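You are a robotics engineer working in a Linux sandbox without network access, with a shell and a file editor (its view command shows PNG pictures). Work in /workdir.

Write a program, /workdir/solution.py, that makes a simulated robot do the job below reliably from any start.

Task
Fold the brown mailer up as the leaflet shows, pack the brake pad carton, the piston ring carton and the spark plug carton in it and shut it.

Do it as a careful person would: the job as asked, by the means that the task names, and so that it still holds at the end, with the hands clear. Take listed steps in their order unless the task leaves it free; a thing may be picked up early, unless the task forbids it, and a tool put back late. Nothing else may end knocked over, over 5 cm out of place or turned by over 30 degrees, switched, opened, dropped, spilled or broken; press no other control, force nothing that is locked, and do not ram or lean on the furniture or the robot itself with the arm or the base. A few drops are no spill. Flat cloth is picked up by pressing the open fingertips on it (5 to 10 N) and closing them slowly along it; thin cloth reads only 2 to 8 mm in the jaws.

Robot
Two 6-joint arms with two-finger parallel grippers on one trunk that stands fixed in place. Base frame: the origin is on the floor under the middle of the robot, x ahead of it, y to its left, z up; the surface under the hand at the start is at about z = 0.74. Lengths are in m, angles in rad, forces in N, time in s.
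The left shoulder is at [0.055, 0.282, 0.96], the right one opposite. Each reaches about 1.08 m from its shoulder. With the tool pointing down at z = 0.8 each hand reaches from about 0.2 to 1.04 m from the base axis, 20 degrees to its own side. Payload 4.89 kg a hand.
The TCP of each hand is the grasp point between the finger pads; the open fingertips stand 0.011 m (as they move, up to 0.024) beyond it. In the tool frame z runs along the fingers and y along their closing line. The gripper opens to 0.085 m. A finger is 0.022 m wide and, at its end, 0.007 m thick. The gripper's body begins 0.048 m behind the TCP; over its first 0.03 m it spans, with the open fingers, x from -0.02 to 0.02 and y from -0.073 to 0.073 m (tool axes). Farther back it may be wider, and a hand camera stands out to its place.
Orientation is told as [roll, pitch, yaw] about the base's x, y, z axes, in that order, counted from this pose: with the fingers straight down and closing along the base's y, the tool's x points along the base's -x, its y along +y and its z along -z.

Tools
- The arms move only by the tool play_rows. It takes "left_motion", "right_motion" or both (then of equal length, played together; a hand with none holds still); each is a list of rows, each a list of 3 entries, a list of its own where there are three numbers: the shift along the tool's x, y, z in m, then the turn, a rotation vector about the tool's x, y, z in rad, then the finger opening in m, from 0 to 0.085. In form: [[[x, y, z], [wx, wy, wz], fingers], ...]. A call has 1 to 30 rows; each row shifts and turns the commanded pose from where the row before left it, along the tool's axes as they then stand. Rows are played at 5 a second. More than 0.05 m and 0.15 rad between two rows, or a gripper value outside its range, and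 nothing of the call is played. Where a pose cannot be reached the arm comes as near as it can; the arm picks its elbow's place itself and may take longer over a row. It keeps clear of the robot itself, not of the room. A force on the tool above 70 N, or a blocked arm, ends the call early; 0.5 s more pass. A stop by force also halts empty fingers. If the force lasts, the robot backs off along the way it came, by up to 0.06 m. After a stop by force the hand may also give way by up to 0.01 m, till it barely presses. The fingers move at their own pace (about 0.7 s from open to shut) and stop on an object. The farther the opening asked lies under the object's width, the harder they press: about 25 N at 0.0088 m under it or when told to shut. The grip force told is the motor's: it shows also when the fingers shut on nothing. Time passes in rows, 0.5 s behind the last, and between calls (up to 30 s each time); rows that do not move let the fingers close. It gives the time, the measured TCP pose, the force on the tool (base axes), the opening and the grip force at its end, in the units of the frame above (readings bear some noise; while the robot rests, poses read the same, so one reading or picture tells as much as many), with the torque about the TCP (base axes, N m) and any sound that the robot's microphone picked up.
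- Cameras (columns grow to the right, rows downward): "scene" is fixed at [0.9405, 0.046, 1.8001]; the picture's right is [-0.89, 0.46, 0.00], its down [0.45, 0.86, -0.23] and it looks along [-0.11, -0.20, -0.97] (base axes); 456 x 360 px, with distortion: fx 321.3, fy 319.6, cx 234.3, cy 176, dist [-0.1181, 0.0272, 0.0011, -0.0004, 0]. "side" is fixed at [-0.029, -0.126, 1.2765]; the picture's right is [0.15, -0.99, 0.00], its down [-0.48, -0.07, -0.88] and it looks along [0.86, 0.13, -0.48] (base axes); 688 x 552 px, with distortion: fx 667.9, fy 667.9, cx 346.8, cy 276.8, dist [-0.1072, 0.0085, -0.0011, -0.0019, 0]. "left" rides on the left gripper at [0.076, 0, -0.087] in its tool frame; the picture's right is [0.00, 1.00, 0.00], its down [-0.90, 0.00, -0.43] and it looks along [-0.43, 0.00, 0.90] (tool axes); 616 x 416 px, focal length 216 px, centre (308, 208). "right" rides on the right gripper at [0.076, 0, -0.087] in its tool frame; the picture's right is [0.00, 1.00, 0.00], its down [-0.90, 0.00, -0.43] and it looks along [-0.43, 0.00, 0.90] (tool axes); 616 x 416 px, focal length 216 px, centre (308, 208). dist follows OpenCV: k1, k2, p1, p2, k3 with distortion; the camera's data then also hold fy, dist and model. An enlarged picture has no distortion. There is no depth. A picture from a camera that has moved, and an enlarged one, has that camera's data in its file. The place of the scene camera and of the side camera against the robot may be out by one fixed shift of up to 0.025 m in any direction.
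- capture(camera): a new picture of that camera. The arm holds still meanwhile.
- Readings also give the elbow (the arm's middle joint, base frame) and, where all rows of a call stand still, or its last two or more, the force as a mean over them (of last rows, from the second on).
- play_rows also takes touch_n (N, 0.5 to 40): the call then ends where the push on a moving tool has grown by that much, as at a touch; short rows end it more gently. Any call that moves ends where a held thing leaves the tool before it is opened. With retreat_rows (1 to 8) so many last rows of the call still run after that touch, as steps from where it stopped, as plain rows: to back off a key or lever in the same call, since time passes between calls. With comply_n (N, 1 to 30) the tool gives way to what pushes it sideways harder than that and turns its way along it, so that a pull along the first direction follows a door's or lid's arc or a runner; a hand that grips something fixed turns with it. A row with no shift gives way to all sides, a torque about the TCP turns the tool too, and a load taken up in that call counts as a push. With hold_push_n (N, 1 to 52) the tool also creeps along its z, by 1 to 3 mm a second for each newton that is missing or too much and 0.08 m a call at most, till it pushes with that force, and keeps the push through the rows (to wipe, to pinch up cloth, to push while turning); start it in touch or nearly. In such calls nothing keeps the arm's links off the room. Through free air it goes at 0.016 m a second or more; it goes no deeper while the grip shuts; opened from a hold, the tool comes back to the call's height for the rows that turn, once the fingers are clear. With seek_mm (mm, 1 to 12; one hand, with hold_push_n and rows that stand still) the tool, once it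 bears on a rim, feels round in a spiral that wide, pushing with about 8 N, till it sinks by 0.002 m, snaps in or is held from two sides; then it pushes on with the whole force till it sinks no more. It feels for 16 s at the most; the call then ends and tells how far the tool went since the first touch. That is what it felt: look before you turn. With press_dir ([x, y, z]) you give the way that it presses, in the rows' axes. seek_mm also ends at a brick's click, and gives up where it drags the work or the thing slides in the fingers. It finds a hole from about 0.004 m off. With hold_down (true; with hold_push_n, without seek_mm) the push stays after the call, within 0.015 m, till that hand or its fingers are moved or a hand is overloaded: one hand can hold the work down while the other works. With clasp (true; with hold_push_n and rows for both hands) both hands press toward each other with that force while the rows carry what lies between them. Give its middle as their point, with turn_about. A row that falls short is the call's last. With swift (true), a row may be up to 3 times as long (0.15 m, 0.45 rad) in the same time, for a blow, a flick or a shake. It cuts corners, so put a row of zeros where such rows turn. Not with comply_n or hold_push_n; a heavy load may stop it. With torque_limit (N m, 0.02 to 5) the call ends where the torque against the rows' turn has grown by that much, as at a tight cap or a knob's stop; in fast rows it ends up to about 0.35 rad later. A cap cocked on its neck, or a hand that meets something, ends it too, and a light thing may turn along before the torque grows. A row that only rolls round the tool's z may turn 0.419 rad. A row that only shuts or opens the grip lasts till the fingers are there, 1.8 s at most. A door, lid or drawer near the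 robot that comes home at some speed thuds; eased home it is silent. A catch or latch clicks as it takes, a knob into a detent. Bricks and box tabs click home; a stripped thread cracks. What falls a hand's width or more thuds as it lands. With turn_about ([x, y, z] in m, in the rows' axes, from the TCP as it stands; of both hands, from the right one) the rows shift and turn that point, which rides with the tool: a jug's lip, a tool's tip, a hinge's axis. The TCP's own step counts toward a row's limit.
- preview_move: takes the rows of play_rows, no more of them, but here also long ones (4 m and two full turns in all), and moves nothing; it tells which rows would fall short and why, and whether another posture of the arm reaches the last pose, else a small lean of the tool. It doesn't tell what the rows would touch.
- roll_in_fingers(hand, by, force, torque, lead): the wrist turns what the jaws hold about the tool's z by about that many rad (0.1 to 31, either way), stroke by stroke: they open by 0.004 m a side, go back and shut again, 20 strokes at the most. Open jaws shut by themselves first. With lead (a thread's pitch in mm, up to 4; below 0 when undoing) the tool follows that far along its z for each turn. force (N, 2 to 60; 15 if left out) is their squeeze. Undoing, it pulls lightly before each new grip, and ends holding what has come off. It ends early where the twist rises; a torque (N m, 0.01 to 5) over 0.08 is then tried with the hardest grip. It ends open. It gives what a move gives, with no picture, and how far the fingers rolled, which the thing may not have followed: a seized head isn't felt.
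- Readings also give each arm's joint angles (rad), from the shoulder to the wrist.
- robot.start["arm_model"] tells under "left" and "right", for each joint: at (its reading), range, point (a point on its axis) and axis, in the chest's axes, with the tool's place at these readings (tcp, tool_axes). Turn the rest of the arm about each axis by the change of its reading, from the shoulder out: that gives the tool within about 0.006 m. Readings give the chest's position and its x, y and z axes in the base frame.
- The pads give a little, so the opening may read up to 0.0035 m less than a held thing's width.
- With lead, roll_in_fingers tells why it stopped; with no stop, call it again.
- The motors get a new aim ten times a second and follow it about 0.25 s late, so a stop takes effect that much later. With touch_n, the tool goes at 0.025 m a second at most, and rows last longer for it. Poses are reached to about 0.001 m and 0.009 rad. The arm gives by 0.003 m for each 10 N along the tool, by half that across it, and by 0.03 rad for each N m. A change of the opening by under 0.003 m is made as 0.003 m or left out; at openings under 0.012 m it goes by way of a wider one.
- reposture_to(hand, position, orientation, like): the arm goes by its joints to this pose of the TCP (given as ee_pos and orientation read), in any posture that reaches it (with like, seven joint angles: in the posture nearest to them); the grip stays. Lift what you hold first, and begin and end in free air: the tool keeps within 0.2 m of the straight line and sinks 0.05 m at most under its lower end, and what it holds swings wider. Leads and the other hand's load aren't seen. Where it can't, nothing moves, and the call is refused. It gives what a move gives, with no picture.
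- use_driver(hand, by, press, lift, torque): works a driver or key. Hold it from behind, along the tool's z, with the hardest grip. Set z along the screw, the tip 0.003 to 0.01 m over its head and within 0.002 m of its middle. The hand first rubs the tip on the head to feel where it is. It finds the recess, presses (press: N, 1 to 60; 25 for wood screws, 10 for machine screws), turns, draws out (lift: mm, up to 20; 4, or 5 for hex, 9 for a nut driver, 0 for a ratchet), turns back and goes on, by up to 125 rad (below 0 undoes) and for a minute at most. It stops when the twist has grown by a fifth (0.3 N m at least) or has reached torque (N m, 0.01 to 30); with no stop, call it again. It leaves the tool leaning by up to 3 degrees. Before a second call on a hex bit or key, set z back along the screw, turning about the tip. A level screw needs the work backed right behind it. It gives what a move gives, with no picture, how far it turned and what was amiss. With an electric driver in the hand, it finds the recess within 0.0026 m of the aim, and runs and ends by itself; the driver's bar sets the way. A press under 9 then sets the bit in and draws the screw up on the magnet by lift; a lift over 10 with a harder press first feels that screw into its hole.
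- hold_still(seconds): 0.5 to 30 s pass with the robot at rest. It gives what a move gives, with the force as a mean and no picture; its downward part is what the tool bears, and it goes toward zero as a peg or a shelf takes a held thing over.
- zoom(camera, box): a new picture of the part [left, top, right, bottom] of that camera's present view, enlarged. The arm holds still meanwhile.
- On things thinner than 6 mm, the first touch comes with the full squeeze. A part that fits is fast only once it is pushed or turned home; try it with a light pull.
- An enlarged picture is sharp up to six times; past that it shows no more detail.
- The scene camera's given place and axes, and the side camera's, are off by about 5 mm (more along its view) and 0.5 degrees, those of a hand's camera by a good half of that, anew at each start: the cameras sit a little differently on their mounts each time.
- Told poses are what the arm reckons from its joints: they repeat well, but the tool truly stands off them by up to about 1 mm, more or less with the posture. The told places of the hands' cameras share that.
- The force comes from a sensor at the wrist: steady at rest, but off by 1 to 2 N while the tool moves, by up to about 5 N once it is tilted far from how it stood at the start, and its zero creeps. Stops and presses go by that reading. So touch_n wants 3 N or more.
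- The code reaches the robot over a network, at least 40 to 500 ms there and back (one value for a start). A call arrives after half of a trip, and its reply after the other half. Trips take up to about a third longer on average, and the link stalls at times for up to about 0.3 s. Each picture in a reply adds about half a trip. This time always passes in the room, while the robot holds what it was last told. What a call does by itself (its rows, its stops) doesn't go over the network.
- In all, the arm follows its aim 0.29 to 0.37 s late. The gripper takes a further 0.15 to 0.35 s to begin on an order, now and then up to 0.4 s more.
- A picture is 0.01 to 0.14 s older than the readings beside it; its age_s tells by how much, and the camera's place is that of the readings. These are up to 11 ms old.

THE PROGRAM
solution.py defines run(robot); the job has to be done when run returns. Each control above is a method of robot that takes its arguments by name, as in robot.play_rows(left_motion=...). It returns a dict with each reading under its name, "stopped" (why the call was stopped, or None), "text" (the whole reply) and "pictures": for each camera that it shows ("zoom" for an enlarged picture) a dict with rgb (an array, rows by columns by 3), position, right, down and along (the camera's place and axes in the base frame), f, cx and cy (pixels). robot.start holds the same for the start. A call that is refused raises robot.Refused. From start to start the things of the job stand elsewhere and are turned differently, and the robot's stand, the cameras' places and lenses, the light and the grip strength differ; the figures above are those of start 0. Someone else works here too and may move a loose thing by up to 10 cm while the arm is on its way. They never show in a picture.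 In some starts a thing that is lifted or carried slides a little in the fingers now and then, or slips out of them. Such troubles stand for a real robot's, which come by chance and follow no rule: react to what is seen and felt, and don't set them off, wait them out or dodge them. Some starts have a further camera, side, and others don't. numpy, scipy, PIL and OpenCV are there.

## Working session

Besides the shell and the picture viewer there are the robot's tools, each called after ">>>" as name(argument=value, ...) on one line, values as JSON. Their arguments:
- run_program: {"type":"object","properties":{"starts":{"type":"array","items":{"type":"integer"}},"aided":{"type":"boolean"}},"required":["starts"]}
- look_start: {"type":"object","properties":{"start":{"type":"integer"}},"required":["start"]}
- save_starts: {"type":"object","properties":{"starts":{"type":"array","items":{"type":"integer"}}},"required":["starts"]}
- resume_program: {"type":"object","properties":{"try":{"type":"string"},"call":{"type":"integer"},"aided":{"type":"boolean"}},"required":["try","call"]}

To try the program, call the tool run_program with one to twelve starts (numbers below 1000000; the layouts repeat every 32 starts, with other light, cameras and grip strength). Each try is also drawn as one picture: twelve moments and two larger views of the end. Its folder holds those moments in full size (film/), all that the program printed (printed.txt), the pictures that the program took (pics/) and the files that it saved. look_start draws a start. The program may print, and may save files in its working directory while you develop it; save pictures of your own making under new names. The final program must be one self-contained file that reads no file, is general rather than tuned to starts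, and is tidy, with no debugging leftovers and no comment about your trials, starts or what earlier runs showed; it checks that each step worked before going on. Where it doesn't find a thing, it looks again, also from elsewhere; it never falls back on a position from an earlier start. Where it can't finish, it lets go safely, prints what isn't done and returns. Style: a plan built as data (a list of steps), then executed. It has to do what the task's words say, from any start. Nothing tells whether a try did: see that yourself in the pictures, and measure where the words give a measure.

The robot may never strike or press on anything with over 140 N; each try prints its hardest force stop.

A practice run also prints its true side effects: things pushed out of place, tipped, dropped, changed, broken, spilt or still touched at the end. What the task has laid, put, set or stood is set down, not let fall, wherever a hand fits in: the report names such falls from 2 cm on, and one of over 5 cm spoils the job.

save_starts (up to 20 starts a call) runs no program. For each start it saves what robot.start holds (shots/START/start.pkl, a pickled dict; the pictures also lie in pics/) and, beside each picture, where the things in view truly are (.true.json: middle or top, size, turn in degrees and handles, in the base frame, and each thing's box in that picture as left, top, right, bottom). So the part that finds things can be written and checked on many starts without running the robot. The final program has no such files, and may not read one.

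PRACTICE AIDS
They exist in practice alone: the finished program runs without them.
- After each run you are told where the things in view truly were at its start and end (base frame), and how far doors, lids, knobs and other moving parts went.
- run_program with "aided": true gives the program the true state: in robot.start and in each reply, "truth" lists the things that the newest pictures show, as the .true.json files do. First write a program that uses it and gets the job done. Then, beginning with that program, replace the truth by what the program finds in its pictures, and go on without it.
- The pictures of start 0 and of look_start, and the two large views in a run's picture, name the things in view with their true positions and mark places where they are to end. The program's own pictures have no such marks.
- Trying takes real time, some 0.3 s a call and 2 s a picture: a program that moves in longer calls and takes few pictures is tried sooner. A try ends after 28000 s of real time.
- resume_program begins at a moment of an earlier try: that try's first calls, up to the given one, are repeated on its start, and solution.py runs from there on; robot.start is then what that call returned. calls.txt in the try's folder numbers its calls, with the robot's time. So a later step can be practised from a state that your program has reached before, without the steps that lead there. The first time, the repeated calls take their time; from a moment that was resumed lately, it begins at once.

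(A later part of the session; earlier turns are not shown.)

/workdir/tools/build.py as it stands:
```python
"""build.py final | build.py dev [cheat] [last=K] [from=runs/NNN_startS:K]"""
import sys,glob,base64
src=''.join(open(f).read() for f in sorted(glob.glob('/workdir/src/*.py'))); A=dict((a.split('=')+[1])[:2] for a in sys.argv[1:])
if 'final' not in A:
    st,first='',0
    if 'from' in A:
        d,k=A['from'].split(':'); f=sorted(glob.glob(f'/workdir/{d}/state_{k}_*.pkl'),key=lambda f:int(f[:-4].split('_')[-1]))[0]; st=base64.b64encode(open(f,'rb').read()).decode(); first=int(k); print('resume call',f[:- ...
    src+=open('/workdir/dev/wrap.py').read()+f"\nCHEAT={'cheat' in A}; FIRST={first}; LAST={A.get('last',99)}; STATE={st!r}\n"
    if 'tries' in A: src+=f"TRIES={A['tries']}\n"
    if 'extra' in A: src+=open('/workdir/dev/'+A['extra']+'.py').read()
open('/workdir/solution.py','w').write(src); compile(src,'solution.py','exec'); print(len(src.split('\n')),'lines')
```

```bash
cd /workdir && sed -n 1,330p src/d_job.py
```

```text
# --------------------------------------------------------------------------- the job

def camera_pose(point, azimuth, lean=(0, 0)):
    return hand_pose(point, azimuth, lean, part=(76, 0, -111))


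TRIES = 6
UPRIGHT = 88
LOOKOUTS = (
    {LEFT: camera_pose((230, 70, 440), 90, (0, -33)), RIGHT: camera_pose((600, 50, 420), 90, (0, -33))},
    {LEFT: camera_pose((100, 280, 400), 180, (-10, 0)), RIGHT: camera_pose((640, 60, 400), -90, (-15, -10))},
)


class Job:
    """The steps of the work. Each begins and ends with the hands clear of the mailer."""

    def __init__(self, robot):
        self.robot = robot
        self.hands = Hands(robot)
        self.site = Site(self.hands)
        self.mounts = {side: np.zeros(6) for side in HANDS}

    # Looking

    def views(self, *sides):
        return [View(self.robot.capture(camera=HANDS[side])["pictures"][HANDS[side]], self.hands, self.mounts[side])
                for side in sides or HANDS]

    def views_from(self, poses):
        self.hands.frame = np.zeros(3)
        self.hands.move_both({side: [pose] for side, pose in poses.items()})
        return self.views()

    def views_of_blank(self):
        x, y, _ = place(self.site.mailer, BALANCE)
        return self.views_from({LEFT: camera_pose((x - 200, min(y, 300), 300), 180, (-10, 0)),
                                RIGHT: camera_pose((min(x + 130, 620), max(y - 170, 20), 300), -60)})

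    def see_mailer(self, views, bent=()):
        """Finds the mailer anew, and measures the creases that should have been bent to the given angles."""
        site, bent = self.site, dict(bent)

        def measured(spot):
            folds = {**site.folds, **bent}
            for name, angle in bent.items():
                low, high = sorted((site.folds.get(name, 0), angle))
                seen = measure_fold(views, spot, folds, name, np.arange(low - 9, high + 12, 3))
                folds[name] = 90 if name.endswith("wall") and abs(seen - 90) < 9 else seen
            return folds

        def fitted(spot, folds):
            return match(views, "card", mailer_shape, spot, folds,
                         [name for name in ("front", "back", "lid") if name in folds])

        guesses = [follow_mailer(views, site.mailer, folds)
                   for folds in (measured(site.mailer), {**site.folds, **bent})]
        spot = fitted(*max(guesses, key=lambda guess: guess.support)[:2]).spot
        fit = fitted(spot, measured(spot))
        if fit.support < 30:
            raise Lost("the mailer can't be made out")
        site.mailer, site.folds = fit.spot, fit.folds
        self.hands.frame = site.mailer

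    def see_cartons(self, views, cartons=CARTONS):
        """Notes where the views show cartons, and returns those that they don't show."""
        spots = {carton: find_carton(views, carton, partial(self.site.ground, carton)) for carton in cartons}
        self.site.cartons.update({carton: spot for carton, spot in spots.items() if spot is not None})
        return [carton for carton, spot in spots.items() if spot is None]

    def see_blank(self):
        views = self.views_of_blank()
        self.see_mailer(views)
        self.see_cartons(views)

    def search(self):
        """Looks from one place after another for the cartons whose spots aren't known."""
        lost = [carton for carton in CARTONS if carton not in self.site.cartons]
        looks = [partial(self.views_from, poses) for poses in LOOKOUTS]
        if self.site.raised():
            looks = [partial(self.view_of_inside, LEFT), self.stand_by, *looks]
        for look in looks:
            lost = lost and self.see_cartons(look(), lost)
        if lost:
            raise Trouble(f"the {lost[0].name} is not in sight")

    def find_mailer(self):
        """Looks from one place after another for the mailer, and returns the views."""
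        site, views = self.site, []
        for poses in LOOKOUTS:
            views += self.views_from(poses)
            with suppress(Trouble):
                if site.raised():
                    self.see_mailer(views)
                else:
                    site.mailer = find_blank(views)
                return views
        raise Trouble("the mailer is not in sight")

    def survey(self):
        hands, site = self.hands, self.site
        hands.table = np.zeros(3)
        hands.table = find_table(View(self.robot.capture(camera="scene")["pictures"]["scene"], hands, np.zeros(6)))
        views = self.find_mailer() + self.views_of_blank()
        spot = match(views, "card", mailer_shape, site.mailer, calibrate=True).spot
        corner = find_corner(views)
        hands.table, site.mailer = compose(hands.table, corner), compose(inverse(corner), spot)
        site.leaflet = find_leaflet(views)
        site.work = site.work_spot()
        self.see_cartons(views)
        self.search()

    def stand_by(self):
        """Takes both hands to the mailer's sides and returns their views."""
        hands = self.hands
        hands.frame = self.site.mailer
        paths = {}
        for side in HANDS:
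            pose = hands.pose(side)
            raised = at_height(pose, max(pose[2], 95))
            paths[side] = [raised, shifted(raised, x=side * max(0, 215 - side * pose[0])), standby(side), None]
        hands.move_both(paths)
        hands.settle(*HANDS)
        return self.views()

    def view_of_inside(self, side):
        above = hand_pose((0, -10, 100), -90, (0, -8), 60)
        outside = abs(self.hands.pose(side)[0]) > 100
        self.hands.move(side, *([shifted(above, x=215 * side)] if outside else []), above, None)
        return self.views(side)

    # Cartons

    def here(self, spot):
        """A table-frame spot in the frame that the hands now move in."""
        return compose(inverse(self.hands.frame), spot)

    def past_lid(self, side, pose):
        """The pose from which a hand can reach another without meeting the raised lid."""
        return shifted(pose, x=side * max(0, 235 - side * pose[0])) if self.site.raised() else pose

    def lift_over(self, spot):
        return 75 if self.site.raised() and abs(spot[0]) < 170 and abs(spot[1]) < 130 else 42

    def holding(self, grasp, spot, lift=0, gap=None):
        """The pose on a carton above a table-frame spot, in the frame that the hands now move in."""
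        return on_carton(grasp, self.here(spot), self.site.ground(grasp.carton, spot) + lift, gap)

    def check_grip(self, grasp):
        if abs(self.hands.gap(grasp.side) - grasp.carton.width) > 6:
            raise Trouble(f"the {grasp.carton.name} is not between the fingers")

    def pick_up(self, carton, depth):
        hands, site = self.hands, self.site
        side = site.side_of(site.cartons[carton])
        for look in range(5):
            grasp, spot = site.grasp(carton, depth), site.cartons.pop(carton)
            lift = self.lift_over(self.here(spot))
            over = self.holding(grasp, spot, lift + 10, grasp.opening)
            off = hands.pose(side) - over
            if look and np.linalg.norm(off[:3]) < 10 and abs(wrap(off[3])) < 10:
                break
            hands.move(side, *([self.past_lid(side, over)] if look == 0 else []), over, None)
            hands.settle(side)
            near = [other for other, at in site.cartons.items()
                    if np.linalg.norm((at - spot)[:2]) < 160 and site.in_box(at) == site.in_box(spot)]
            if carton in self.see_cartons(self.views(side), [carton, *near]):
                raise Trouble(f"the {carton.name} is no longer where it was")
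            if site.side_of(site.cartons[carton]) != side:
                raise Trouble(f"the {carton.name} now lies on the other hand's side")
        else:
            raise Trouble(f"the {carton.name} can't be made out well")
        hands.move(side, self.holding(grasp, spot, depth + 6, grasp.opening))
        if hands.move(side, self.holding(grasp, spot, 0, grasp.opening), touch_n=8):
            raise Trouble(f"a finger met something beside the {carton.name}")
        hands.squeeze[side] = 10
        hands.move(side, self.holding(grasp, spot), None, None)
        self.check_grip(grasp)
        hands.move(side, self.holding(grasp, spot, lift), step=15)
        return grasp._replace(turn=0, tilt=0, depth=carton.height - on_carton(grasp, spot)[2])

    def set_down(self, grasp, spot, lowest=0):
        hands, side, carton, down = self.hands, grasp.side, grasp.carton, self.holding(grasp, spot, -0.5)
        self.check_grip(grasp)
        hands.move(side, at_height(down, max(down[2], lowest)), touch_n=5)
        pose = with_gap(hands.pose(side), carton.width + 4)
        hands.squeeze[side] = 0
        hands.move(side, pose, None, None)
        hands.move(side, at_height(pose, max(pose[2], 30)), at_height(pose, 85), step=20)
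        self.site.cartons[carton] = spot

    def park(self, carton, route):
        self.hands.frame = np.zeros(3)
        idle = -self.site.side_of(self.site.cartons[carton])
        self.hands.move(idle, place_pose(self.site.work, standby(idle)))
        grasp = self.pick_up(carton, 17)
        spot = self.site.parking(grasp, self.hands.pose(grasp.side)[:2], route)
        self.hands.move(grasp.side, self.holding(grasp, spot, self.lift_over(spot)), self.holding(grasp, spot, 20),
                        step=30)
        self.set_down(grasp, spot)

    # The flat blank

    def slide(self, hold, spots):
        """Sets two fingertips on the table in notches of the blank and leads it through spots."""
        hands, site = self.hands, self.site
        hands.frame = np.zeros(3)
        hands.move_both({side: [in_notch(hold, side, spots[0], ENTRY, z) for z in (70, 50)] for side in HANDS})
        self.see_mailer(self.views())
        if np.abs(compose(inverse(spots[0]), site.mailer)).max() > 8:
            return
        hands.frame, spots = np.zeros(3), [site.mailer, *spots[1:]]
        hands.move_both({side: [in_notch(hold, side, spots[0], ENTRY, 28)] for side in HANDS})
        for side in HANDS:
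            hands.move(side, in_notch(hold, side, spots[0], ENTRY, 5), in_notch(hold, side, spots[0], ENTRY, -8),
                       touch_n=4)
        heights = [(hands.pose(side, measured=True) - in_notch(hold, side, spots[0]))[2] for side in HANDS]
        if np.ptp(heights) > 2.2:
            raise Trouble("a fingertip did not come down on the table")
        z = np.mean(heights) + 0.4
        hands.move_both({side: [in_notch(hold, side, spots[0], out, z) for out in (ENTRY, 0)] + [None]
                         for side in HANDS}, step=7)
        hands.move_both({side: [in_notch(hold, side, spot, 0, z) for spot in spots] + [None]
                         for side in HANDS}, step=11)
        hands.move_both({side: [in_notch(hold, side, spots[-1], 5, z), None, in_notch(hold, side, spots[-1], 5, 55)]
                         for side in HANDS})
        site.mailer = spots[-1]

    def bring_to_edge(self):
        site = self.site
        for _ in range(12):
            self.search()
            route, stroke = ([site.mailer], None) if site.at_work() else site.way_to_work()
            cartons = site.in_the_way(route)
            if cartons:
                self.park(cartons[0], route)
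            elif stroke:
                self.slide(*stroke)
            else:
                return
            self.see_blank()
        raise Trouble("the mailer does not come to lie at the table's edge")

    # Walls

    def raise_back_wall(self):
        """Pressing the overhang down lifts the lid's end, so that a finger gets under it."""
        if not (self.site.raised() or self.site.at_work(1.5)):
            self.bring_to_edge()
            self.see_mailer(self.stand_by())
        hands, overhang = self.hands, -self.site.mailer[1] - 28
        hands.move_both({LEFT: [shifted(under_wing(22), x=-40, z=30), shifted(under_wing(22), x=-36)],
                         RIGHT: [on_blank(overhang, 50), on_blank(overhang, 6)]})
        hands.move(RIGHT, on_blank(overhang, -11), None, step=3)
        hands.move(LEFT, under_wing(22), step=15)
        hands.move(RIGHT, on_blank(overhang, -1), step=2)
        hands.move(RIGHT, on_blank(overhang, 25), on_blank(-18, 25), on_blank(-18, 12), on_blank(-18, 5), step=20)
        hands.hold_down(RIGHT, 22)
        hands.move(LEFT, *map(under_wing, (33, 45, 55, 65, 75, 85, 97)), None, step=15)
        # Under load, a finger that slides from the wing to the lid would fold the wing up.
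        hands.move(LEFT, *map(under_wing, (85, 65, 50)), None, under_lid(50), None, step=25)
        hands.move(LEFT, *map(under_lid, (65, 75, 85, 97, 110, 125)), None, step=15)
        hands.move(LEFT, *map(under_lid, (110, 97, 85, 75, 65, 55)), shifted(under_lid(50), x=-95, z=20), step=25)
        hands.ease_off(RIGHT)

    def crease_back_wall(self):
        """Folded almost flat onto the floor, the wall springs back no farther than upright."""
        hands = self.hands
        hands.move_both({LEFT: [shifted(under_lid(45), x=-85, z=10), under_lid(45)],
                         RIGHT: [on_right_lining(50), on_right_lining(6)]})
        hands.hold_down(RIGHT, 25)
        hands.move(LEFT, *map(under_lid, (55, 65, 75, 85, 97, 110, 125, 140)), None, step=20)
        hands.move(LEFT, shifted(under_lid(140), 0, -8, -22), *[None] * 20, step=6)
        hands.move(LEFT, *map(under_lid, (140, 125, 110, 97, 85, 75)), shifted(under_lid(70), x=-95, z=20), step=25)
        hands.ease_off(RIGHT)

    def hold_floor(self):
        self.hands.move(LEFT, shifted(on_floor(115), -140, -35), shifted(on_floor(80), y=-35),
                        shifted(on_floor(30), y=-20), on_floor(5))
        self.hands.hold_down(LEFT, 25)

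    def raise_front_wall(self):
        hands, below = self.hands, shifted(under_front_wall(0), y=2, z=-8)
        self.hold_floor()
        hands.move(RIGHT, shifted(below, 60, -35, 60), shifted(below, y=-30), None, below)
        hands.move(RIGHT, *map(under_front_wall, (0, 15, 30, 45)), None, step=8)
        hands.move(RIGHT, *map(under_front_wall, (60, 75, 90, 105, 120, 130, 143)), None, None, step=12)
        hands.move(RIGHT, *map(under_front_wall, (120, 100, 80, 60)), shifted(under_front_wall(60), 0, -30, 50),
                   step=25)
        hands.move(RIGHT, shifted(standby(RIGHT), y=-110))
        hands.ease_off(LEFT)

    def sweep_ears(self, side, front_slope):
        hands = self.hands
        back, front = partial(behind_ear, side, "back", 81), partial(behind_ear, side, "front", front_slope)
        sweep = (*range(0, 136, 15), 172)
        hands.move(side, shifted(back(0, 45), x=25 * side, z=45), shifted(back(0, 45), x=-8 * side), None)
        hands.move(side, *map(back, sweep), None, step=20)
        hands.move(side, *map(back, (135, 110, 85)), shifted(back(70), z=50), shifted(front(0, 16), z=65), front(0, 16))
        hands.move(side, *map(front, sweep), None)
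        hands.move(side, *map(front, (135, 115)), shifted(front(100), z=55))

    def fold_right_ears(self):
        self.hold_floor()
        self.sweep_ears(RIGHT, self.site.folds["front"])
        self.hands.ease_off(LEFT)

    def fold_left_ears(self):
        self.take_front_wall()
        self.sweep_ears(LEFT, 72)
        self.leave_front_wall()

    def pinch(self, side, pose, what):
        self.hands.move(side, pose, None, None, None)
        if not 0.8 < self.hands.gap(side) < 16:
            raise Trouble(f"the fingers missed the {what}")

    def take_front_wall(self):
        slope = self.site.folds["front"]
        ready = on_front_wall(slope, 50)
        self.hands.move(RIGHT, shifted(ready, 100, -28, 95), shifted(ready, y=-28, z=70), shifted(ready, y=-3))
        self.pinch(RIGHT, on_front_wall(72), "front wall")

    def leave_front_wall(self):
        pose = with_gap(self.hands.pose(RIGHT), 40)
        self.hands.move(RIGHT, pose, None, None)
        self.hands.move(RIGHT, shifted(pose, *-75 * tool_axes(pose)[:, 2]))

    def take_left_wall(self):
        self.hands.move(LEFT, shifted(astride(LEFT, 190, 120, 36), y=-10),
```

```bash
cd /workdir && sed -n 330,620p src/d_job.py; cat dev/xlean.py; cat dev/wrap.py
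```

```text
        self.hands.move(LEFT, shifted(astride(LEFT, 190, 120, 36), y=-10),
                        astride(LEFT, 95, 80, 36), astride(LEFT, 95, 16, 36))
        self.pinch(LEFT, astride(LEFT, 95, 16), "left wall")

    def get_under_side(self, side):
        """The hand that holds the box tips it, and the other slips a finger under the raised side wall."""
        hands = self.hands
        level = hands.pose(-side)
        tilted = turned(level, (0, -8 * side, 0), np.array([-99 * side, 0, 0]))
        hands.move_both({side: [beside_blank(side, 70), beside_blank(side, 10)], -side: [None, tilted]})
        hands.move(side, at_side(side, 210, 10), at_side(side, 194, 10), None, step=16)
        hands.move_both({side: [under_side_wall(side, 20), under_side_wall(side, 32), None], -side: [None, level]},
                        step=10)

    def roll_over(self, side):
        """Raises a side wall and turns its lining over the ears. The fingers end astride the wall."""
        hands, lining = self.hands, partial(on_lining, side)
        hands.move(side, *(under_side_wall(side, angle) for angle in (45, 60, 75, 88)), None, step=15)
        hands.move(side, lining(-8, 40, 50, 55), lining(10, 40, 46, 55), lining(35, 41, 42, 55), lining(55, 44, 38, 57),
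                   None, step=10)
        hands.move(side, lining(80, 47, 34, 60), lining(95, 49, 28, 58), lining(110, 49, 22, 53),
                   lining(125, 49, 12, 45), astride(side, 81, 20, 38), astride(side, 85, 12, 30), None, step=10)

    def pinch_lining(self, side):
        """Squeezes the lining against its wall, which brings the tabs to their slots."""
        hands = self.hands
        for _ in range(3):
            hands.move(side, astride(side, 89, 10, 22), astride(side, 92.5, 10, 15), astride(side, 95, 11),
                       None, None, step=10)
            closed = hands.gap(side) < 12
            hands.move(side, astride(side, 95 if closed else 88, 11, 30), None, None)
            if closed:
                break
        hands.move(side, astride(side, 95, 72, 30), None)

    def seat_tabs(self, side):
        hands, clicks = self.hands, self.hands.clicks
        hands.move(side, astride(side, 91, 70), None, None)
        for z in (46, 40):
            hands.move(side, astride(side, 91, 60))
            hands.move(side, astride(side, 91, z), None, step=4)
            seated = hands.clicks > clicks or hands.pose(side, measured=True)[2] < 55
            hands.move(side, astride(side, 91, 70))
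            if seated:
                self.site.folds.update({f"{HANDS[side]} {part}": 90
                                        for part in ("front ear", "back ear", "rim", "lining")})
                return
        raise Trouble(f"the {HANDS[side]} wall's tabs did not click home")

    def set_back_wall(self):
        hands, slope = self.hands, self.site.folds["back"]
        way = 1 if slope < UPRIGHT else -1
        ready = against_lid(slope - 10 * way, way)
        hands.move(LEFT, shifted(ready, x=-130), ready, None)
        hands.settle(LEFT)
        hands.move(LEFT, against_lid(UPRIGHT + 1.5 * way, way), None, None, step=6)
        hands.move(LEFT, ready, shifted(ready, x=-150), standby(LEFT))

    def lock_wall(self, side):
        """The other hand holds the box. The lining only fits between upright front and back walls."""
        hands = self.hands
        if side == LEFT:
            self.take_front_wall()
            self.set_back_wall()
            hands.move(RIGHT, on_front_wall(UPRIGHT))
        else:
            self.take_left_wall()
        if self.site.folds.get(f"{HANDS[side]} wall", 0) < 75:
            self.get_under_side(side)
            self.roll_over(side)
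        else:
            hands.move(side, *(astride(side, x, z, 40) for x, z in ((190, 120), (85, 80), (85, 12))), step=25)
        self.pinch_lining(side)
        if side == RIGHT:
            hands.move(LEFT, with_gap(hands.pose(LEFT), 30), None)
        self.seat_tabs(side)
        if side == LEFT:
            self.leave_front_wall()

    # Packing

    def find_inside(self, carton, side):
        """Looks into the box, and returns a carton's spot in it with the turn counted from its proper one."""
        site, views = self.site, self.view_of_inside(side)
        self.see_mailer(views)
        if carton in self.see_cartons(views, [each for each, spot in site.cartons.items() if site.in_box(spot)]):
            del site.cartons[carton]
            raise Trouble(f"the {carton.name} is not in the box")
        x, y, yaw = self.here(site.cartons[carton])
        period = 90 if carton.length == carton.width else 180
        return x, y, (yaw + 90 + period / 2) % period - period / 2

    def carry_in(self, carton, depth, berth):
        """Sets a carton down as near to its berth as the fingers and the left forearm have room."""
        hands = self.hands
        inside = self.site.in_box(self.site.cartons[carton])
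        grasp = self.pick_up(carton, depth)
        side = grasp.side
        spot = np.array([np.clip(berth, -28, -22 if (side, carton) == (LEFT, PISTON) else 28), 3, -90])
        gate = on_carton(grasp, (235 * side, -5, -90), max(50, self.lift_over(hands.pose(side))))
        way_in = [] if inside else [self.past_lid(side, hands.pose(side)), gate,
                                    on_carton(grasp, (165 * side, -5, -90), 72)]
        hands.move(side, *way_in, on_carton(grasp, spot, 72), None, on_carton(grasp, spot, 40), step=30)
        self.set_down(grasp, compose(self.site.mailer, spot), BRAKE.height - 2 if carton == SPARK else 0)
        return side

    def push(self, side, carton, start, x):
        """Slides a carton along the box to x with a fingertip."""
        hands, way, z = self.hands, np.sign(x - start[0]), carton.height - 2

        def finger(middle, z, spare=7):
            return hand_pose((middle - way * (carton.width / 2 + 6.5 + spare), start[1], z), -90, (0, -8))

        hands.move(side, finger(start[0], 70), None, None, finger(start[0], 35))
        if hands.move(side, finger(start[0], z), touch_n=6):
            raise Trouble(f"there is no room for a finger beside the {carton.name}")
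        hands.move(side, finger(x, z, 0), None, None, finger(x, z + 5, 2), None, step=6)
        hands.move(side, finger(x, 85))

    def pack(self, carton, depth):
        site = self.site
        if len(site.cartons) < len(CARTONS):
            self.search()
            self.see_mailer(self.stand_by())
        berth = site.berth(carton)
        side = LEFT if site.in_box(site.cartons[carton]) else self.carry_in(carton, depth, berth)
        for attempt in range(5):
            x, y, turn = self.find_inside(carton, side)
            short = (berth - x) * np.sign(berth)
            astray = abs(short) > (12 if carton == SPARK else abs(berth) + 33)
            if astray or abs(turn) > 15 or abs(y - 3) > 54 - carton.length / 2:
                self.see_mailer(self.stand_by())
                side = self.carry_in(carton, depth, berth)
            elif carton != SPARK and short > 2.5 + attempt / 2:
                self.push(side, carton, (x, y), berth)
            else:
                return
        raise Trouble(f"the {carton.name} does not come to lie in its place")

    # The lid

    def take_tuck(self, side):
        self.hands.move(side, hand_pose((190 * side, 20, 245), 90 - 90 * side, gap=60),
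                        on_tuck(side, gap=60, out=76), on_tuck(side, gap=60))
        self.pinch(side, on_tuck(side), "lid")

    def fold_wing(self, side):
        hands, wing = self.hands, partial(behind_wing, side)
        self.take_tuck(-side)
        hands.move(side, shifted(wing(0, 15), x=30 * side), wing(0, 15))
        hands.move(side, *map(wing, (*range(0, 161, 20), 175)), None, None)
        hands.move(side, wing(150), wing(120), wing(90, 10), shifted(wing(90), x=50 * side, z=20))
        hands.move(-side, on_tuck(-side, gap=50), None, None, on_tuck(-side, gap=50, out=76))

    def hold_left_wall(self):
        self.hands.move(LEFT, shifted(on_left_wall(90), x=-40), on_left_wall(58))
        self.hands.hold_down(LEFT, 20)

    def fold_tuck(self):
        hands = self.hands
        self.hold_left_wall()
        self.take_tuck(RIGHT)
        for lid, tuck in ((-3, 25), (-6, 50), (-9, 75), (-12, 108)):
            hands.move(RIGHT, on_tuck(RIGHT, lid, tuck), None)
        hands.move(RIGHT, on_tuck(RIGHT, -5, 75), on_tuck(RIGHT, 0, 52))
        hands.move(RIGHT, on_tuck(RIGHT, 0, 52, 60), None, None, on_tuck(RIGHT, 0, 52, 60, out=80))
        hands.ease_off(LEFT)

    def shut(self):
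        """One finger brings the lid down while the other bends the tuck flap in behind the front wall."""
        hands, slope = self.hands, self.site.folds.get("lid", 0)
        self.hold_left_wall()
        if slope < 65:
            ready = on_lid(-5, 12, 10, 85)
            hands.move(RIGHT, shifted(ready, 190, 0, 85), shifted(ready, z=70), ready, None)
            hands.move(RIGHT, on_lid(20, 18, 25, 85), on_lid(42, 25, 32, 85), None, on_lid(45, 55, 32, 85), None,
                       step=15)
            for lid, tuck, gap in ((47, 55, 74), (49, 75, 68), (51, 95, 59),
                                   (54, 116, 51), (63, 116, 51), (72, 112, 51)):
                hands.move(RIGHT, on_lid_and_tuck(lid, tuck, gap), None, step=10)
        else:
            hands.move(RIGHT, on_lid(slope - 30, 45, 0, 51), on_lid(slope - 10, 45, 0, 51))
        hands.move(RIGHT, *(on_lid(lid, inset, 0, 51) for lid, inset in ((76, 45), (78, 25), (85, 25), (94, 25))),
                   touch_n=9)
        height = hands.pose(RIGHT, measured=True)[2]
        hands.move(RIGHT, at_height(hands.pose(RIGHT), 125), step=15)
        hands.ease_off(LEFT)
        if height > 56:
            raise Trouble("the lid does not go all the way down")
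        self.site.folds["tuck"] = 90

    # Carrying out steps

    def release(self, side):
        """Frees what a hand holds. A carton is set down first."""
        hands = self.hands
        gripping = hands.gap(side) > hands.opening[side] - hands.squeeze[side] + 1.5
        if gripping and hands.squeeze[side]:
            with suppress(Trouble):
                hands.move(side, at_height(hands.pose(side), 0), touch_n=5)
        hands.squeeze[side] = 0
        if gripping:
            hands.move(side, with_gap(hands.pose(side), min(hands.gap(side) + 10, 85)), None, None)

    def draw_back(self, side):
        """Takes a low hand back the way that it points or, where it can't go there, up."""
        hands, pose = self.hands, self.hands.pose(side)
        if pose[2] < 200:
            try:
                hands.move(side, shifted(pose, *-70 * tool_axes(pose)[:, 2]), step=20)
            except Trouble:
                hands.move(side, at_height(hands.pose(side), pose[2] + 70), step=20)

    def let_go(self):
        hands = self.hands
        for side in sorted(HANDS, key=lambda side: side == hands.holding_down):
            hands.settle(side)
            for action in (self.release, self.draw_back):
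                with suppress(Trouble):
                    action(side)
        hands.holding_down = None

    def check(self, step):
        """Looks at the mailer, and returns the step's creases that are not as they should be."""
        if step.action is Job.survey:
            return []
        if self.site.raised() or self.site.at_work(3):
            self.see_mailer(self.stand_by(), {name: np.mean(span) for name, span in step.folds.items()})
        else:
            self.see_blank()
        return [name for name, (low, high) in step.folds.items() if not low <= self.site.folds.get(name, 0) <= high]

    def perform(self, step):
        """Tries a step until it has worked. Returns None then, or else the last trouble."""
        trouble = None
        for _ in range(TRIES):
            try:
                if trouble:
                    self.let_go()
                    if isinstance(trouble, Lost):
                        self.find_mailer()
                    self.check(step)
                step.action(self, *step.arguments)
                for name in self.check(step):
                    raise Trouble(f"the {name} panel does not stand as it should")
                return None
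            except (Trouble, self.robot.Refused) as error:
                trouble = error
        return trouble


# A step's `folds` are the ranges that creases have to be seen in when it is done.
Step = namedtuple("Step", "title action arguments folds")

PLAN = [
    Step("find the things", Job.survey, (), {}),
    Step("slide the mailer to the table's edge", Job.bring_to_edge, (), {}),
    Step("raise the back wall", Job.raise_back_wall, (), {"back": (48, 72)}),
    Step("crease the back wall", Job.crease_back_wall, (), {"back": (87, 100)}),
    Step("raise the front wall", Job.raise_front_wall, (), {"front": (55, 85)}),
    Step("fold in the right ears", Job.fold_right_ears, (),
         {"back": (60, 100), "front": (40, 80), "right back ear": (75, 100), "right front ear": (75, 100)}),
    Step("fold in the left ears", Job.fold_left_ears, (),
         {"front": (55, 85), "left back ear": (75, 100), "left front ear": (75, 100)}),
    Step("roll the left wall over and lock it", Job.lock_wall, (LEFT,),
         {"back": (80, 96), "front": (78, 98), "left wall": (80, 100)}),
    Step("roll the right wall over and lock it", Job.lock_wall, (RIGHT,), {"right wall": (80, 100)}),
    Step("pack the piston ring carton", Job.pack, (PISTON, 14), {}),
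    Step("pack the brake pad carton", Job.pack, (BRAKE, 17), {}),
    Step("pack the spark plug carton", Job.pack, (SPARK, 10), {}),
    Step("fold the lid's right wing", Job.fold_wing, (RIGHT,), {"right wing": (70, 110)}),
    Step("fold the lid's left wing", Job.fold_wing, (LEFT,), {"left wing": (70, 110)}),
    Step("fold the tuck flap", Job.fold_tuck, (), {"tuck": (35, 70)}),
    Step("shut the lid", Job.shut, (), {"lid": (78, 104)}),
]


def run(robot):
    job = Job(robot)
    for number, step in enumerate(PLAN):
        trouble = job.perform(step)
        if trouble:
            with suppress(robot.Refused):
                job.let_go()
            print(f"Stopped: {trouble}.")
            print("Not done: " + "; ".join(step.title for step in PLAN[number:]) + ".")
            return
    print("The mailer is folded, packed and shut.")

def _trial(self):
    site,hands=self.site,self.hands
    self.see_mailer(self.stand_by()); base=Site.grasp
    for lean,tilt,spare,pack in((8,16,24,0),(24,-16,12,0),(40,0,24,0),(40,16,12,0),(40,-16,24,1)):
        Site.grasp=lambda s,c,d:base(s,c,d)._replace(lean=lean,tilt=tilt,opening=c.width+spare)
        log('TRIAL',lean,tilt,spare)
        if pack: self.pack(SPARK,10); break
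        g=self.pick_up(SPARK,10); spot=compose(site.mailer,(270,20,-90))
        hands.move(RIGHT,self.holding(g,spot,42),self.holding(g,spot,20),step=30); self.views(RIGHT); log('   held',self.robot.angles(), self.robot.T[SPARK.name].get('tilt'))
        self.set_down(g,spot)
PLAN[11]=Step('trial',_trial,(),{})


# ===== DEV WRAPPER =====
import pickle, sys, base64, traceback
np.set_printoptions(precision=1, suppress=True, linewidth=250)
SHORT={'front wall':'F','back wall':'B','lid':'Lid','tuck flap':'T','left front ear':'LFE','right front ear':'RFE','left back ear':'LBE','right back ear':'RBE',
 'left outer wall':'LO','left wall top':'LT','left inner wall':'LI','right outer wall':'RO','right wall top':'RT','right inner wall':'RI','left lid wing':'LW','right lid wing':'RW'}
MINE={'front':'F','back':'B','lid':'Lid','tuck':'T','left front ear':'LFE','right front ear':'RFE','left back ear':'LBE','right back ear':'RBE',
 'left wall':'LO','left rim':'LT','left lining':'LI','right wall':'RO','right rim':'RT','right lining':'RI','left wing':'LW','right wing':'RW'}
def log(*a): open('log.txt','a').write(' '.join(str(x) for x in a)+'\n')
def fm(v,k=0): return ','.join(f'{x:.{k}f}' for x in v)
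class Spy:
    def __init__(s,robot):
        s.r=robot; s.Refused=robot.Refused; s.start=robot.start; s.n=0; s.T={}; s.P={}; s.job=None; s.pics=[]; s.upd(robot.start); s.k=0
    def upd(s,r): s.T.update({t['name'].replace('brown mailer ',''):t for t in r.get('truth',[])})
    def true(s,name):
        t=s.T.get(name)
        return None if t is None else compose(inverse(s.job.hands.table),np.r_[np.array(t['centre'][:2])*1000,t['yaw']])
    def angles(s,all=False):
        o=[]
        for n,a in SHORT.items():
            if n in s.T and (abs(s.T[n]['now']-s.P.get(n,0))>=2 and not all or all and abs(s.T[n]['now'])>=2):
                s.P[n]=s.T[n]['now']; o.append(f"{a}={s.P[n]:.0f}")
        m=s.job.site.mailer
        if m is not None:
            for n in ['brown mailer']+[c.name for c in CARTONS]:
                if n in s.T:
                    t=s.T[n]; k=np.r_[np.array(t['centre'])*1000,t['yaw'],t.get('tilt',0)]
                    if np.abs(k-s.P.get(n,k)).max()>1.5 or all and n[:5]=='brown':
                        o.append(f"{n[:3] if n[:5]!='brown' else ''}@{fm(compose(inverse(m),s.true(n)))}"+(f"z{k[2]-740:.0f}" if n[:5]!='brown' or k[2]>743 else '')+(f" tilt{k[4]:.0f}" if k[4] else '')); s.P[n]=k
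                    s.P.setdefault(n,k)
        return ' '.join(o)
    def __getattr__(s,name):
        def call(**kw):
            r=getattr(s.r,name)(**kw); s.n+=1; s.upd(r); H=s.job.hands
            if name=='capture': s.pics.append((kw['camera'],r['pictures'][kw['camera']])); return r
            f=sys._getframe(1)
            while f.f_code.co_name in('move','move_both'): f=f.f_back
            old,H.reply=H.reply,r; o=[]
            for side,h in HANDS.items():
                if h+'_motion' in kw:
                    m=H.pose(side,True); e=place((0,0,-H.table[2]-H.frame[2]),H.tcp(side)[0]-H.aim[side][0])
                    o.append(f"{h[0].upper()} {fm(m[:2])},{m[2]:.1f} F{fm(place((0,0,-H.table[2]-H.frame[2]),H.force(side)))} g{m[6]:.1f}"+(f"/{r[h+'_finger_force']:.0f}N" if m[6]>.5 and r[h+'_finger_force']>2 else '')+(' ERR'+fm(e) if np.linalg.norm(e)>2.5 else ''))
            H.reply=old
            extra=[l[:110] for l in r['text'].split('\n') if not l.startswith(('time','left_','right_','chest','left joints','right joints','stops so far','hardest press','head pan'))]
            extra=['touch' if 'changed by as much' in e else 'LEFT-TOOL '+e[11:24] if 'left the tool' in e else e for e in extra]
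            log(f"#{s.n} {f.f_code.co_name}",*o,'|',s.angles(),*(['>>']+extra if extra else []))
            return r
        return call
_Job=Job
def _init(self,robot,_o=Job.__init__):
    _o(self,Spy(robot)); self.robot.job=self
    if STATE:
        d=pickle.loads(base64.b64decode(STATE)); self.robot.n=d['n']; self.robot.T={**d['T'],**self.robot.T}
        self.hands.__dict__.update(d['hands']); self.site.__dict__.update(d['site']); self.mounts=d['mounts']
        self.site.cartons={c:d['cartons'][c.name] for c in CARTONS if c.name in d['cartons']}
Job.__init__=_init
def _state(self):
    return dict(n=self.robot.n,T=dict(self.robot.T),mounts=self.mounts,hands={k:v for k,v in self.hands.__dict__.items() if k in('table','table_height','frame','opening')},
                site={k:v for k,v in self.site.__dict__.items() if k not in('hands','cartons')},cartons={c.name:v for c,v in self.site.cartons.items()})
def _views(self,*sides,_o=Job.views):
    s=self.robot; s.pics=[]; v=_o(self,*sides)
    pickle.dump(dict(_state(self),pics=s.pics,step=s.k,caller=sys._getframe(1).f_code.co_name),open(f'look_{s.n:03d}.pkl','wb')); return v
Job.views=_views
def _see(self,views,*a,_o=Job.see_mailer,**k):
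    r=_o(self,views,*a,**k); s=self.robot; t=s.true('brown mailer'); site=self.site; inv={v:k for k,v in SHORT.items()}
    e=compose(inverse(t),site.mailer) if t is not None else site.mailer
    log(f'  see#{s.n} err',fm(e,1),'->',r,*[f"{MINE[n]}={a:.0f}"+(f"({s.T[inv[MINE[n]]]['now']:.0f})" if inv[MINE[n]] in s.T else '') for n,a in site.folds.items() if inv[MINE[n]] not in s.T or abs(a-s.T[inv[MINE[n]]]['now'])>6])
    if CHEAT and t is not None and np.abs(e).max()>3: site.mailer=t; log('!! used truth',fm(e,1))
    return r
Job.see_mailer=_see
def _cart(self,views,*a,_o=Job.see_cartons,**k):
    old=dict(self.site.cartons); r=_o(self,views,*a,**k); o=[]
    for c,sp in self.site.cartons.items():
        t=self.robot.true(c.name); m=90 if c.length==c.width else 180
        if sp is not old.get(c): o.append(c.colour+(' err '+fm(np.r_[sp[:2]-t[:2],(sp[2]-t[2]+m/2)%m-m/2]) if t is not None else ' '+fm(sp)))
    log(f'  cartons#{self.robot.n}',*o); return r
Job.see_cartons=_cart
def _perform(self,step,_o=Job.perform):
    s=self.robot; s.k=k=PLAN.index(step)
    if k<FIRST or k>LAST+1: return
    pickle.dump(_state(self),open(f'state_{k}_{s.n}.pkl','wb')); n=s.n
    if k>LAST: return
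    try: return _o(self,step)
    finally: log(f'== {k} {step.title} #{n}-{s.n} t{self.hands.reply["time"]:.0f}',s.angles(True))
Job.perform=_perform
def _ti(self,m): Exception.__init__(self,m); log('!! Trouble',m)
Trouble.__init__=_ti
def run(robot,_o=run):
    try: _o(robot)
    except Exception as e: log('!! END',type(e).__name__,e,'' if isinstance(e,Trouble) else traceback.format_exc())
def snap(job,name,at=(0,0,40),rad=170,cam='side'):
    s=job.robot; H=job.hands
    if not hasattr(s,'cams') or not isinstance(s.cams,dict): s.cams={}
    if cam not in s.cams:
        try: s.cams[cam]=s.capture(camera=cam)['pictures'][cam]
        except s.Refused: return snap(job,name,at,rad,'scene')
    c=s.cams[cam]; v=View(c,H,np.zeros(6)); p=place(job.site.mailer,at); u,w=v.project(p); k=c['f']*rad/v.ahead(p)[2]; Hh,Ww=c['rgb'].shape[:2]
    r=s.r.zoom(camera=cam,box=[int(max(0,u-k)),int(max(0,w-k*.78)),int(min(Ww,u+k)),int(min(Hh,w+k*.78))]); s.n+=1; s.upd(r)
    cv2.imwrite(name+'.png',r['pictures']['zoom']['rgb'][:,:,::-1]); log('  pic',name,s.angles())
```

```bash
cd /workdir && python3 tools/build.py dev from=runs/068_start50:11 last=11 tries=1 extra=xlean
```

```text
resume call 204
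1750 lines
```

>>> resume_program(try="068_start50", call=204, aided=true)

```text
start 50: the program ran to its end; ended at 529 s after 62 calls; force stops 0; side effects: none; picture: runs/074_start50/film.png
truly, at the start (base frame, m): brown mailer middle [0.706, 0.006, 0.741], turned -63.0 degrees; brake pad carton middle [0.686, 0.256, 0.751], turned 76.0 degrees; brown mailer inside top [0.71, 0.008, 0.743], turned -63.0 degrees; piston ring carton middle [0.462, 0.069, 0.749], turned -90.0 degrees; spark plug carton middle [0.822, -0.309, 0.752], turned -52.0 degrees; brown mailer right front ear middle [0.686, -0.14, 0.741], turned to -0.0 degrees (shut 90.0, open 0.0); brown mailer right inner wall middle [0.79, -0.158, 0.741], turned to 0.0 degrees (shut 90.0, open 0.0); brown mailer right wall top middle [0.777, -0.132, 0.741], turned to 0.0 degrees (shut 90.0, open 0.0); brown mailer right outer wall middle [0.763, -0.105, 0.741], turned to -0.0 degrees (shut 90.0, open 0.0); brown mailer left inner wall middle [0.622, 0.17, 0.741], turned to 0.0 degrees (shut 90.0, open 0.0); brown mailer front wall middle [0.63, -0.033, 0.741], turned to 0.0 degrees (shut 90.0, open 0.0); brown mailer left wall top middle [0.636, 0.144, 0.741], turned to 0.0 degrees (shut 90.0, open 0.0); brown mailer left front ear middle [0.576, 0.075, 0.741], turned to -0.0 degrees (shut 90.0, open 0.0); brown mailer left outer wall middle [0.649, 0.117, 0.741], turned to -0.0 degrees (shut 90.0, open 0.0); brown mailer right back ear middle [0.836, -0.063, 0.741], turned to 0.0 degrees (shut 90.0, open 0.0); brown mailer left back ear middle [0.726, 0.152, 0.741], turned to 0.0 degrees (shut 90.0, open 0.0)
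truly, at the end (base frame, m): brown mailer middle [0.605, -0.079, 0.741], turned -47.0 degrees; brake pad carton middle [0.571, -0.038, 0.754], turned -138.0 degrees; brown mailer inside top [0.608, -0.076, 0.743], turned -47.0 degrees; piston ring carton middle [0.641, -0.113, 0.752], turned 43.0 degrees; spark plug carton middle [0.606, -0.072, 0.755], turned -134.0 degrees; brown mailer right lid wing middle [0.722, -0.116, 0.854], turned to 0.0 degrees (shut 90.0, open 0.0); brown mailer left lid wing middle [0.575, 0.037, 0.854], turned to 10.8 degrees (shut 90.0, open 0.0); brown mailer right wall top middle [0.67, -0.149, 0.794], turned to 92.7 degrees (shut 90.0, open 0.0); brown mailer left wall top middle [0.541, -0.009, 0.795], turned to 87.2 degrees (shut 90.0, open 0.0); brown mailer right back ear middle [0.694, -0.126, 0.767], turned to 89.5 degrees (shut 90.0, open 0.0); brown mailer left back ear middle [0.565, 0.013, 0.767], turned to 89.5 degrees (shut 90.0, open 0.0); brown mailer right outer wall middle [0.672, -0.152, 0.768], turned to 89.5 degrees (shut 90.0, open 0.0); brown mailer left outer wall middle [0.538, -0.007, 0.768], turned to 89.5 degrees (shut 90.0, open 0.0); brown mailer left inner wall middle [0.543, -0.012, 0.769], turned to 92.0 degrees (shut 90.0, open 0.0); brown mailer right inner wall middle [0.667, -0.146, 0.768], turned to 86.6 degrees (shut 90.0, open 0.0); brown mailer right front ear middle [0.645, -0.172, 0.767], turned to 89.5 degrees (shut 90.0, open 0.0)
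truly, parts that move: brown mailer right front ear turns from 90 (shut) to 0 (open) degrees: -0 at the start, -0 to 89.5 on the way, 89.5 at the end; brown mailer right inner wall turns from 90 (shut) to 0 (open) degrees: 0 at the start, 0 to 86.6 on the way, 86.6 at the end; brown mailer right wall top turns from 90 (shut) to 0 (open) degrees: 0 at the start, 0 to 92.7 on the way, 92.7 at the end; brown mailer right outer wall turns from 90 (shut) to 0 (open) degrees: -0 at the start, -0 to 89.5 on the way, 89.5 at the end; brown mailer left inner wall turns from 90 (shut) to 0 (open) degrees: 0 at the start, 0 to 92 on the way, 92 at the end; brown mailer front wall turns from 90 (shut) to 0 (open) degrees: 0 at the start, 0 to 89.3 on the way, 89.3 at the end; brown mailer left wall top turns from 90 (shut) to 0 (open) degrees: 0 at the start, 0 to 87.2 on the way, 87.2 at the end; brown mailer left front ear turns from 90 (shut) to 0 (open) degrees: -0 at the start, -0 to 89.5 on the way, 89.5 at the end
The mailer is folded, packed and shut.
```

```bash
cd /workdir && cat runs/074_start50/log.txt | cut -c1-200
```

```text
#205 stand_by L -215,61,129.3 F1,-0,0 g0.0 R 215,60,129.6 F-0,0,0 g0.0 | F=89 B=89 LFE=90 RFE=90 LBE=90 RBE=90 LO=90 LT=87 LI=92 RO=90 RT=93 RI=87 LW=11
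  see#207 err -0.3,0.1,-0.3 -> None
TRIAL 8 16 24
#208 pick_up R 412,-16,65.2 F-1,0,-0 g48.8 | 
  cartons#209 yellow err -1,-0,1
#210 pick_up R 412,-16,30.3 F-0,-0,0 g48.8 | 
#211 pick_up R 412,-16,14.6 F-1,0,0 g48.8 | 
#212 pick_up R 411,-16,14.6 F-1,-0,-0 g26.5/43N | 
#213 pick_up R 412,-15,56.4 F-0,-0,-1 g26.5/42N | spa@413,-15,-5z54 tilt2
#214 _trial R 270,20,35.4 F-0,-0,-0 g26.5/43N | spa@272,20,-91z34 tilt14
   held  14
#216 set_down R 270,20,16.1 F-0,-0,1 g26.5/43N | spa@272,20,-91z14 tilt14 >> touch
#217 set_down R 270,20,16.2 F-0,-0,0 g27.5 | spa@272,20,-91z12
#218 set_down R 269,20,85.6 F-0,0,0 g27.5 | 
TRIAL 24 -16 12
#219 pick_up R 269,21,66.7 F0,0,1 g35.5 | 
  cartons#220 yellow err -0,-1,0
#221 pick_up R 272,18,30.0 F0,-0,1 g35.5 | 
#222 pick_up R 272,18,14.1 F1,-0,1 g35.5 | 
#223 pick_up R 272,18,15.4 F-0,-0,3 g26.7/43N | spa@272,20,-92z13 tilt3
#224 pick_up R 272,18,55.8 F1,0,-0 g25.3/43N | spa@272,20,-92z52 tilt8
#225 _trial R 271,20,34.0 F-0,-0,0 g25.3/43N | spa@270,21,-89z30 tilt7
   held  7
#227 set_down R 271,20,16.9 F0,0,1 g25.3/43N ERR1,-0,3 | spa@271,21,-89z13 tilt7 >> touch
#228 set_down R 271,20,17.1 F0,-0,1 g27.5 | spa@271,21,-89z12
#229 set_down R 270,19,84.7 F-0,-0,0 g27.5 | 
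TRIAL 40 0 24
#230 pick_up R 270,20,65.9 F0,0,1 g47.5 | 
  cartons#231 yellow err -0,-0,1
#232 pick_up R 270,21,30.1 F-0,1,1 g47.5 | 
#233 pick_up R 270,21,13.7 F-0,0,1 g47.5 | 
#234 pick_up R 270,21,13.7 F-0,0,1 g24.0/39N | 
#235 pick_up R 270,21,56.3 F-0,-0,-0 g24.0/38N | spa@270,21,-89z55
#236 _trial R 269,20,34.2 F0,-0,1 g24.0/39N | spa@270,21,-90z32
   held  0
#238 set_down R 270,20,13.7 F0,0,1 g24.0/39N | spa@270,21,-90z12
#239 set_down R 270,20,14.0 F-0,-0,1 g28.0 | 
#240 set_down R 270,21,84.7 F0,-0,0 g28.0 | 
TRIAL 40 16 12
#241 pick_up R 270,20,68.3 F-1,-0,1 g36.0 | 
  cartons#242 yellow err -0,-1,-0
#243 pick_up R 269,20,32.9 F-1,-0,1 g36.0 | 
#244 pick_up R 269,20,17.2 F-1,-0,1 g36.0 | 
#245 pick_up R 270,19,19.2 F-0,-1,4 g26.0/43N | spa@270,21,-87z13 tilt6
#246 pick_up R 269,20,59.1 F-1,0,-0 g25.3/42N | spa@269,21,-86z53 tilt8
#247 _trial R 269,20,37.7 F-0,-0,0 g25.3/42N | spa@271,21,-92z31 tilt6
   held  6
#249 set_down R 270,20,19.7 F0,0,1 g24.8/41N ERR-0,0,3 | spa@271,22,-92z13 tilt5 >> touch
#250 set_down R 270,20,19.9 F0,-0,1 g28.5 | spa@271,21,-92z12
#251 set_down R 270,20,84.7 F-1,-0,1 g28.5 | 
TRIAL 40 -16 24
#252 pick_up R 270,20,70.3 F0,0,1 g48.5 | 
  cartons#253 yellow err -1,-1,0
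#254 pick_up R 269,21,34.9 F0,1,1 g48.5 | 
#255 pick_up R 269,20,18.7 F0,0,1 g48.5 | 
#256 pick_up R 269,20,20.2 F0,0,4 g26.0/43N | spa@270,22,-94z13 tilt4
#257 pick_up R 270,21,60.8 F0,0,0 g25.5/41N | spa@270,23,-95z53 tilt6
#258 carry_in R -3,2,59.2 F0,0,1 g25.5/41N | spa@-5,5,-88z51 tilt9
#259 set_down R -3,3,24.7 F-0,0,2 g25.5/41N ERR-0,-0,4 | spa@-5,5,-88z17 tilt8 >> touch
#260 set_down R -3,3,24.9 F-0,-0,1 g28.0 | spa@-4,5,-87z15
#261 set_down R -3,2,84.5 F0,0,1 g28.0 | 
#262 view_of_inside R -0,-11,100.6 F-0,-0,0 g60.0 | 
  see#263 err -0.1,0.5,-0.3 -> None
  cartons#263 red err -0,-1,0 blue err -0,-2,-1 yellow err -0,-1,-1
#264 stand_by L -215,60,129.8 F0,-0,0 g0.0 R 215,60,130.4 F-1,-1,-0 g0.0 | 
  see#266 err -0.4,0.3,-0.2 -> None
== 11 trial #204-266 t529 F=89 B=89 LFE=90 RFE=90 LBE=90 RBE=90 LO=90 LT=87 LI=92 RO=90 RT=93 RI=87 LW=11 @0,-0,0
```

```bash
cd /workdir && python3 tools/build.py final && awk 'length>120' solution.py | wc -l && grep -n -i "truth\|pickle\|open(" solution.py; python3 -m pyflakes solution.py 2>&1 | head; cp -r src src_075
```

```text
1635 lines
0
python3.13: No module named pyflakes
```

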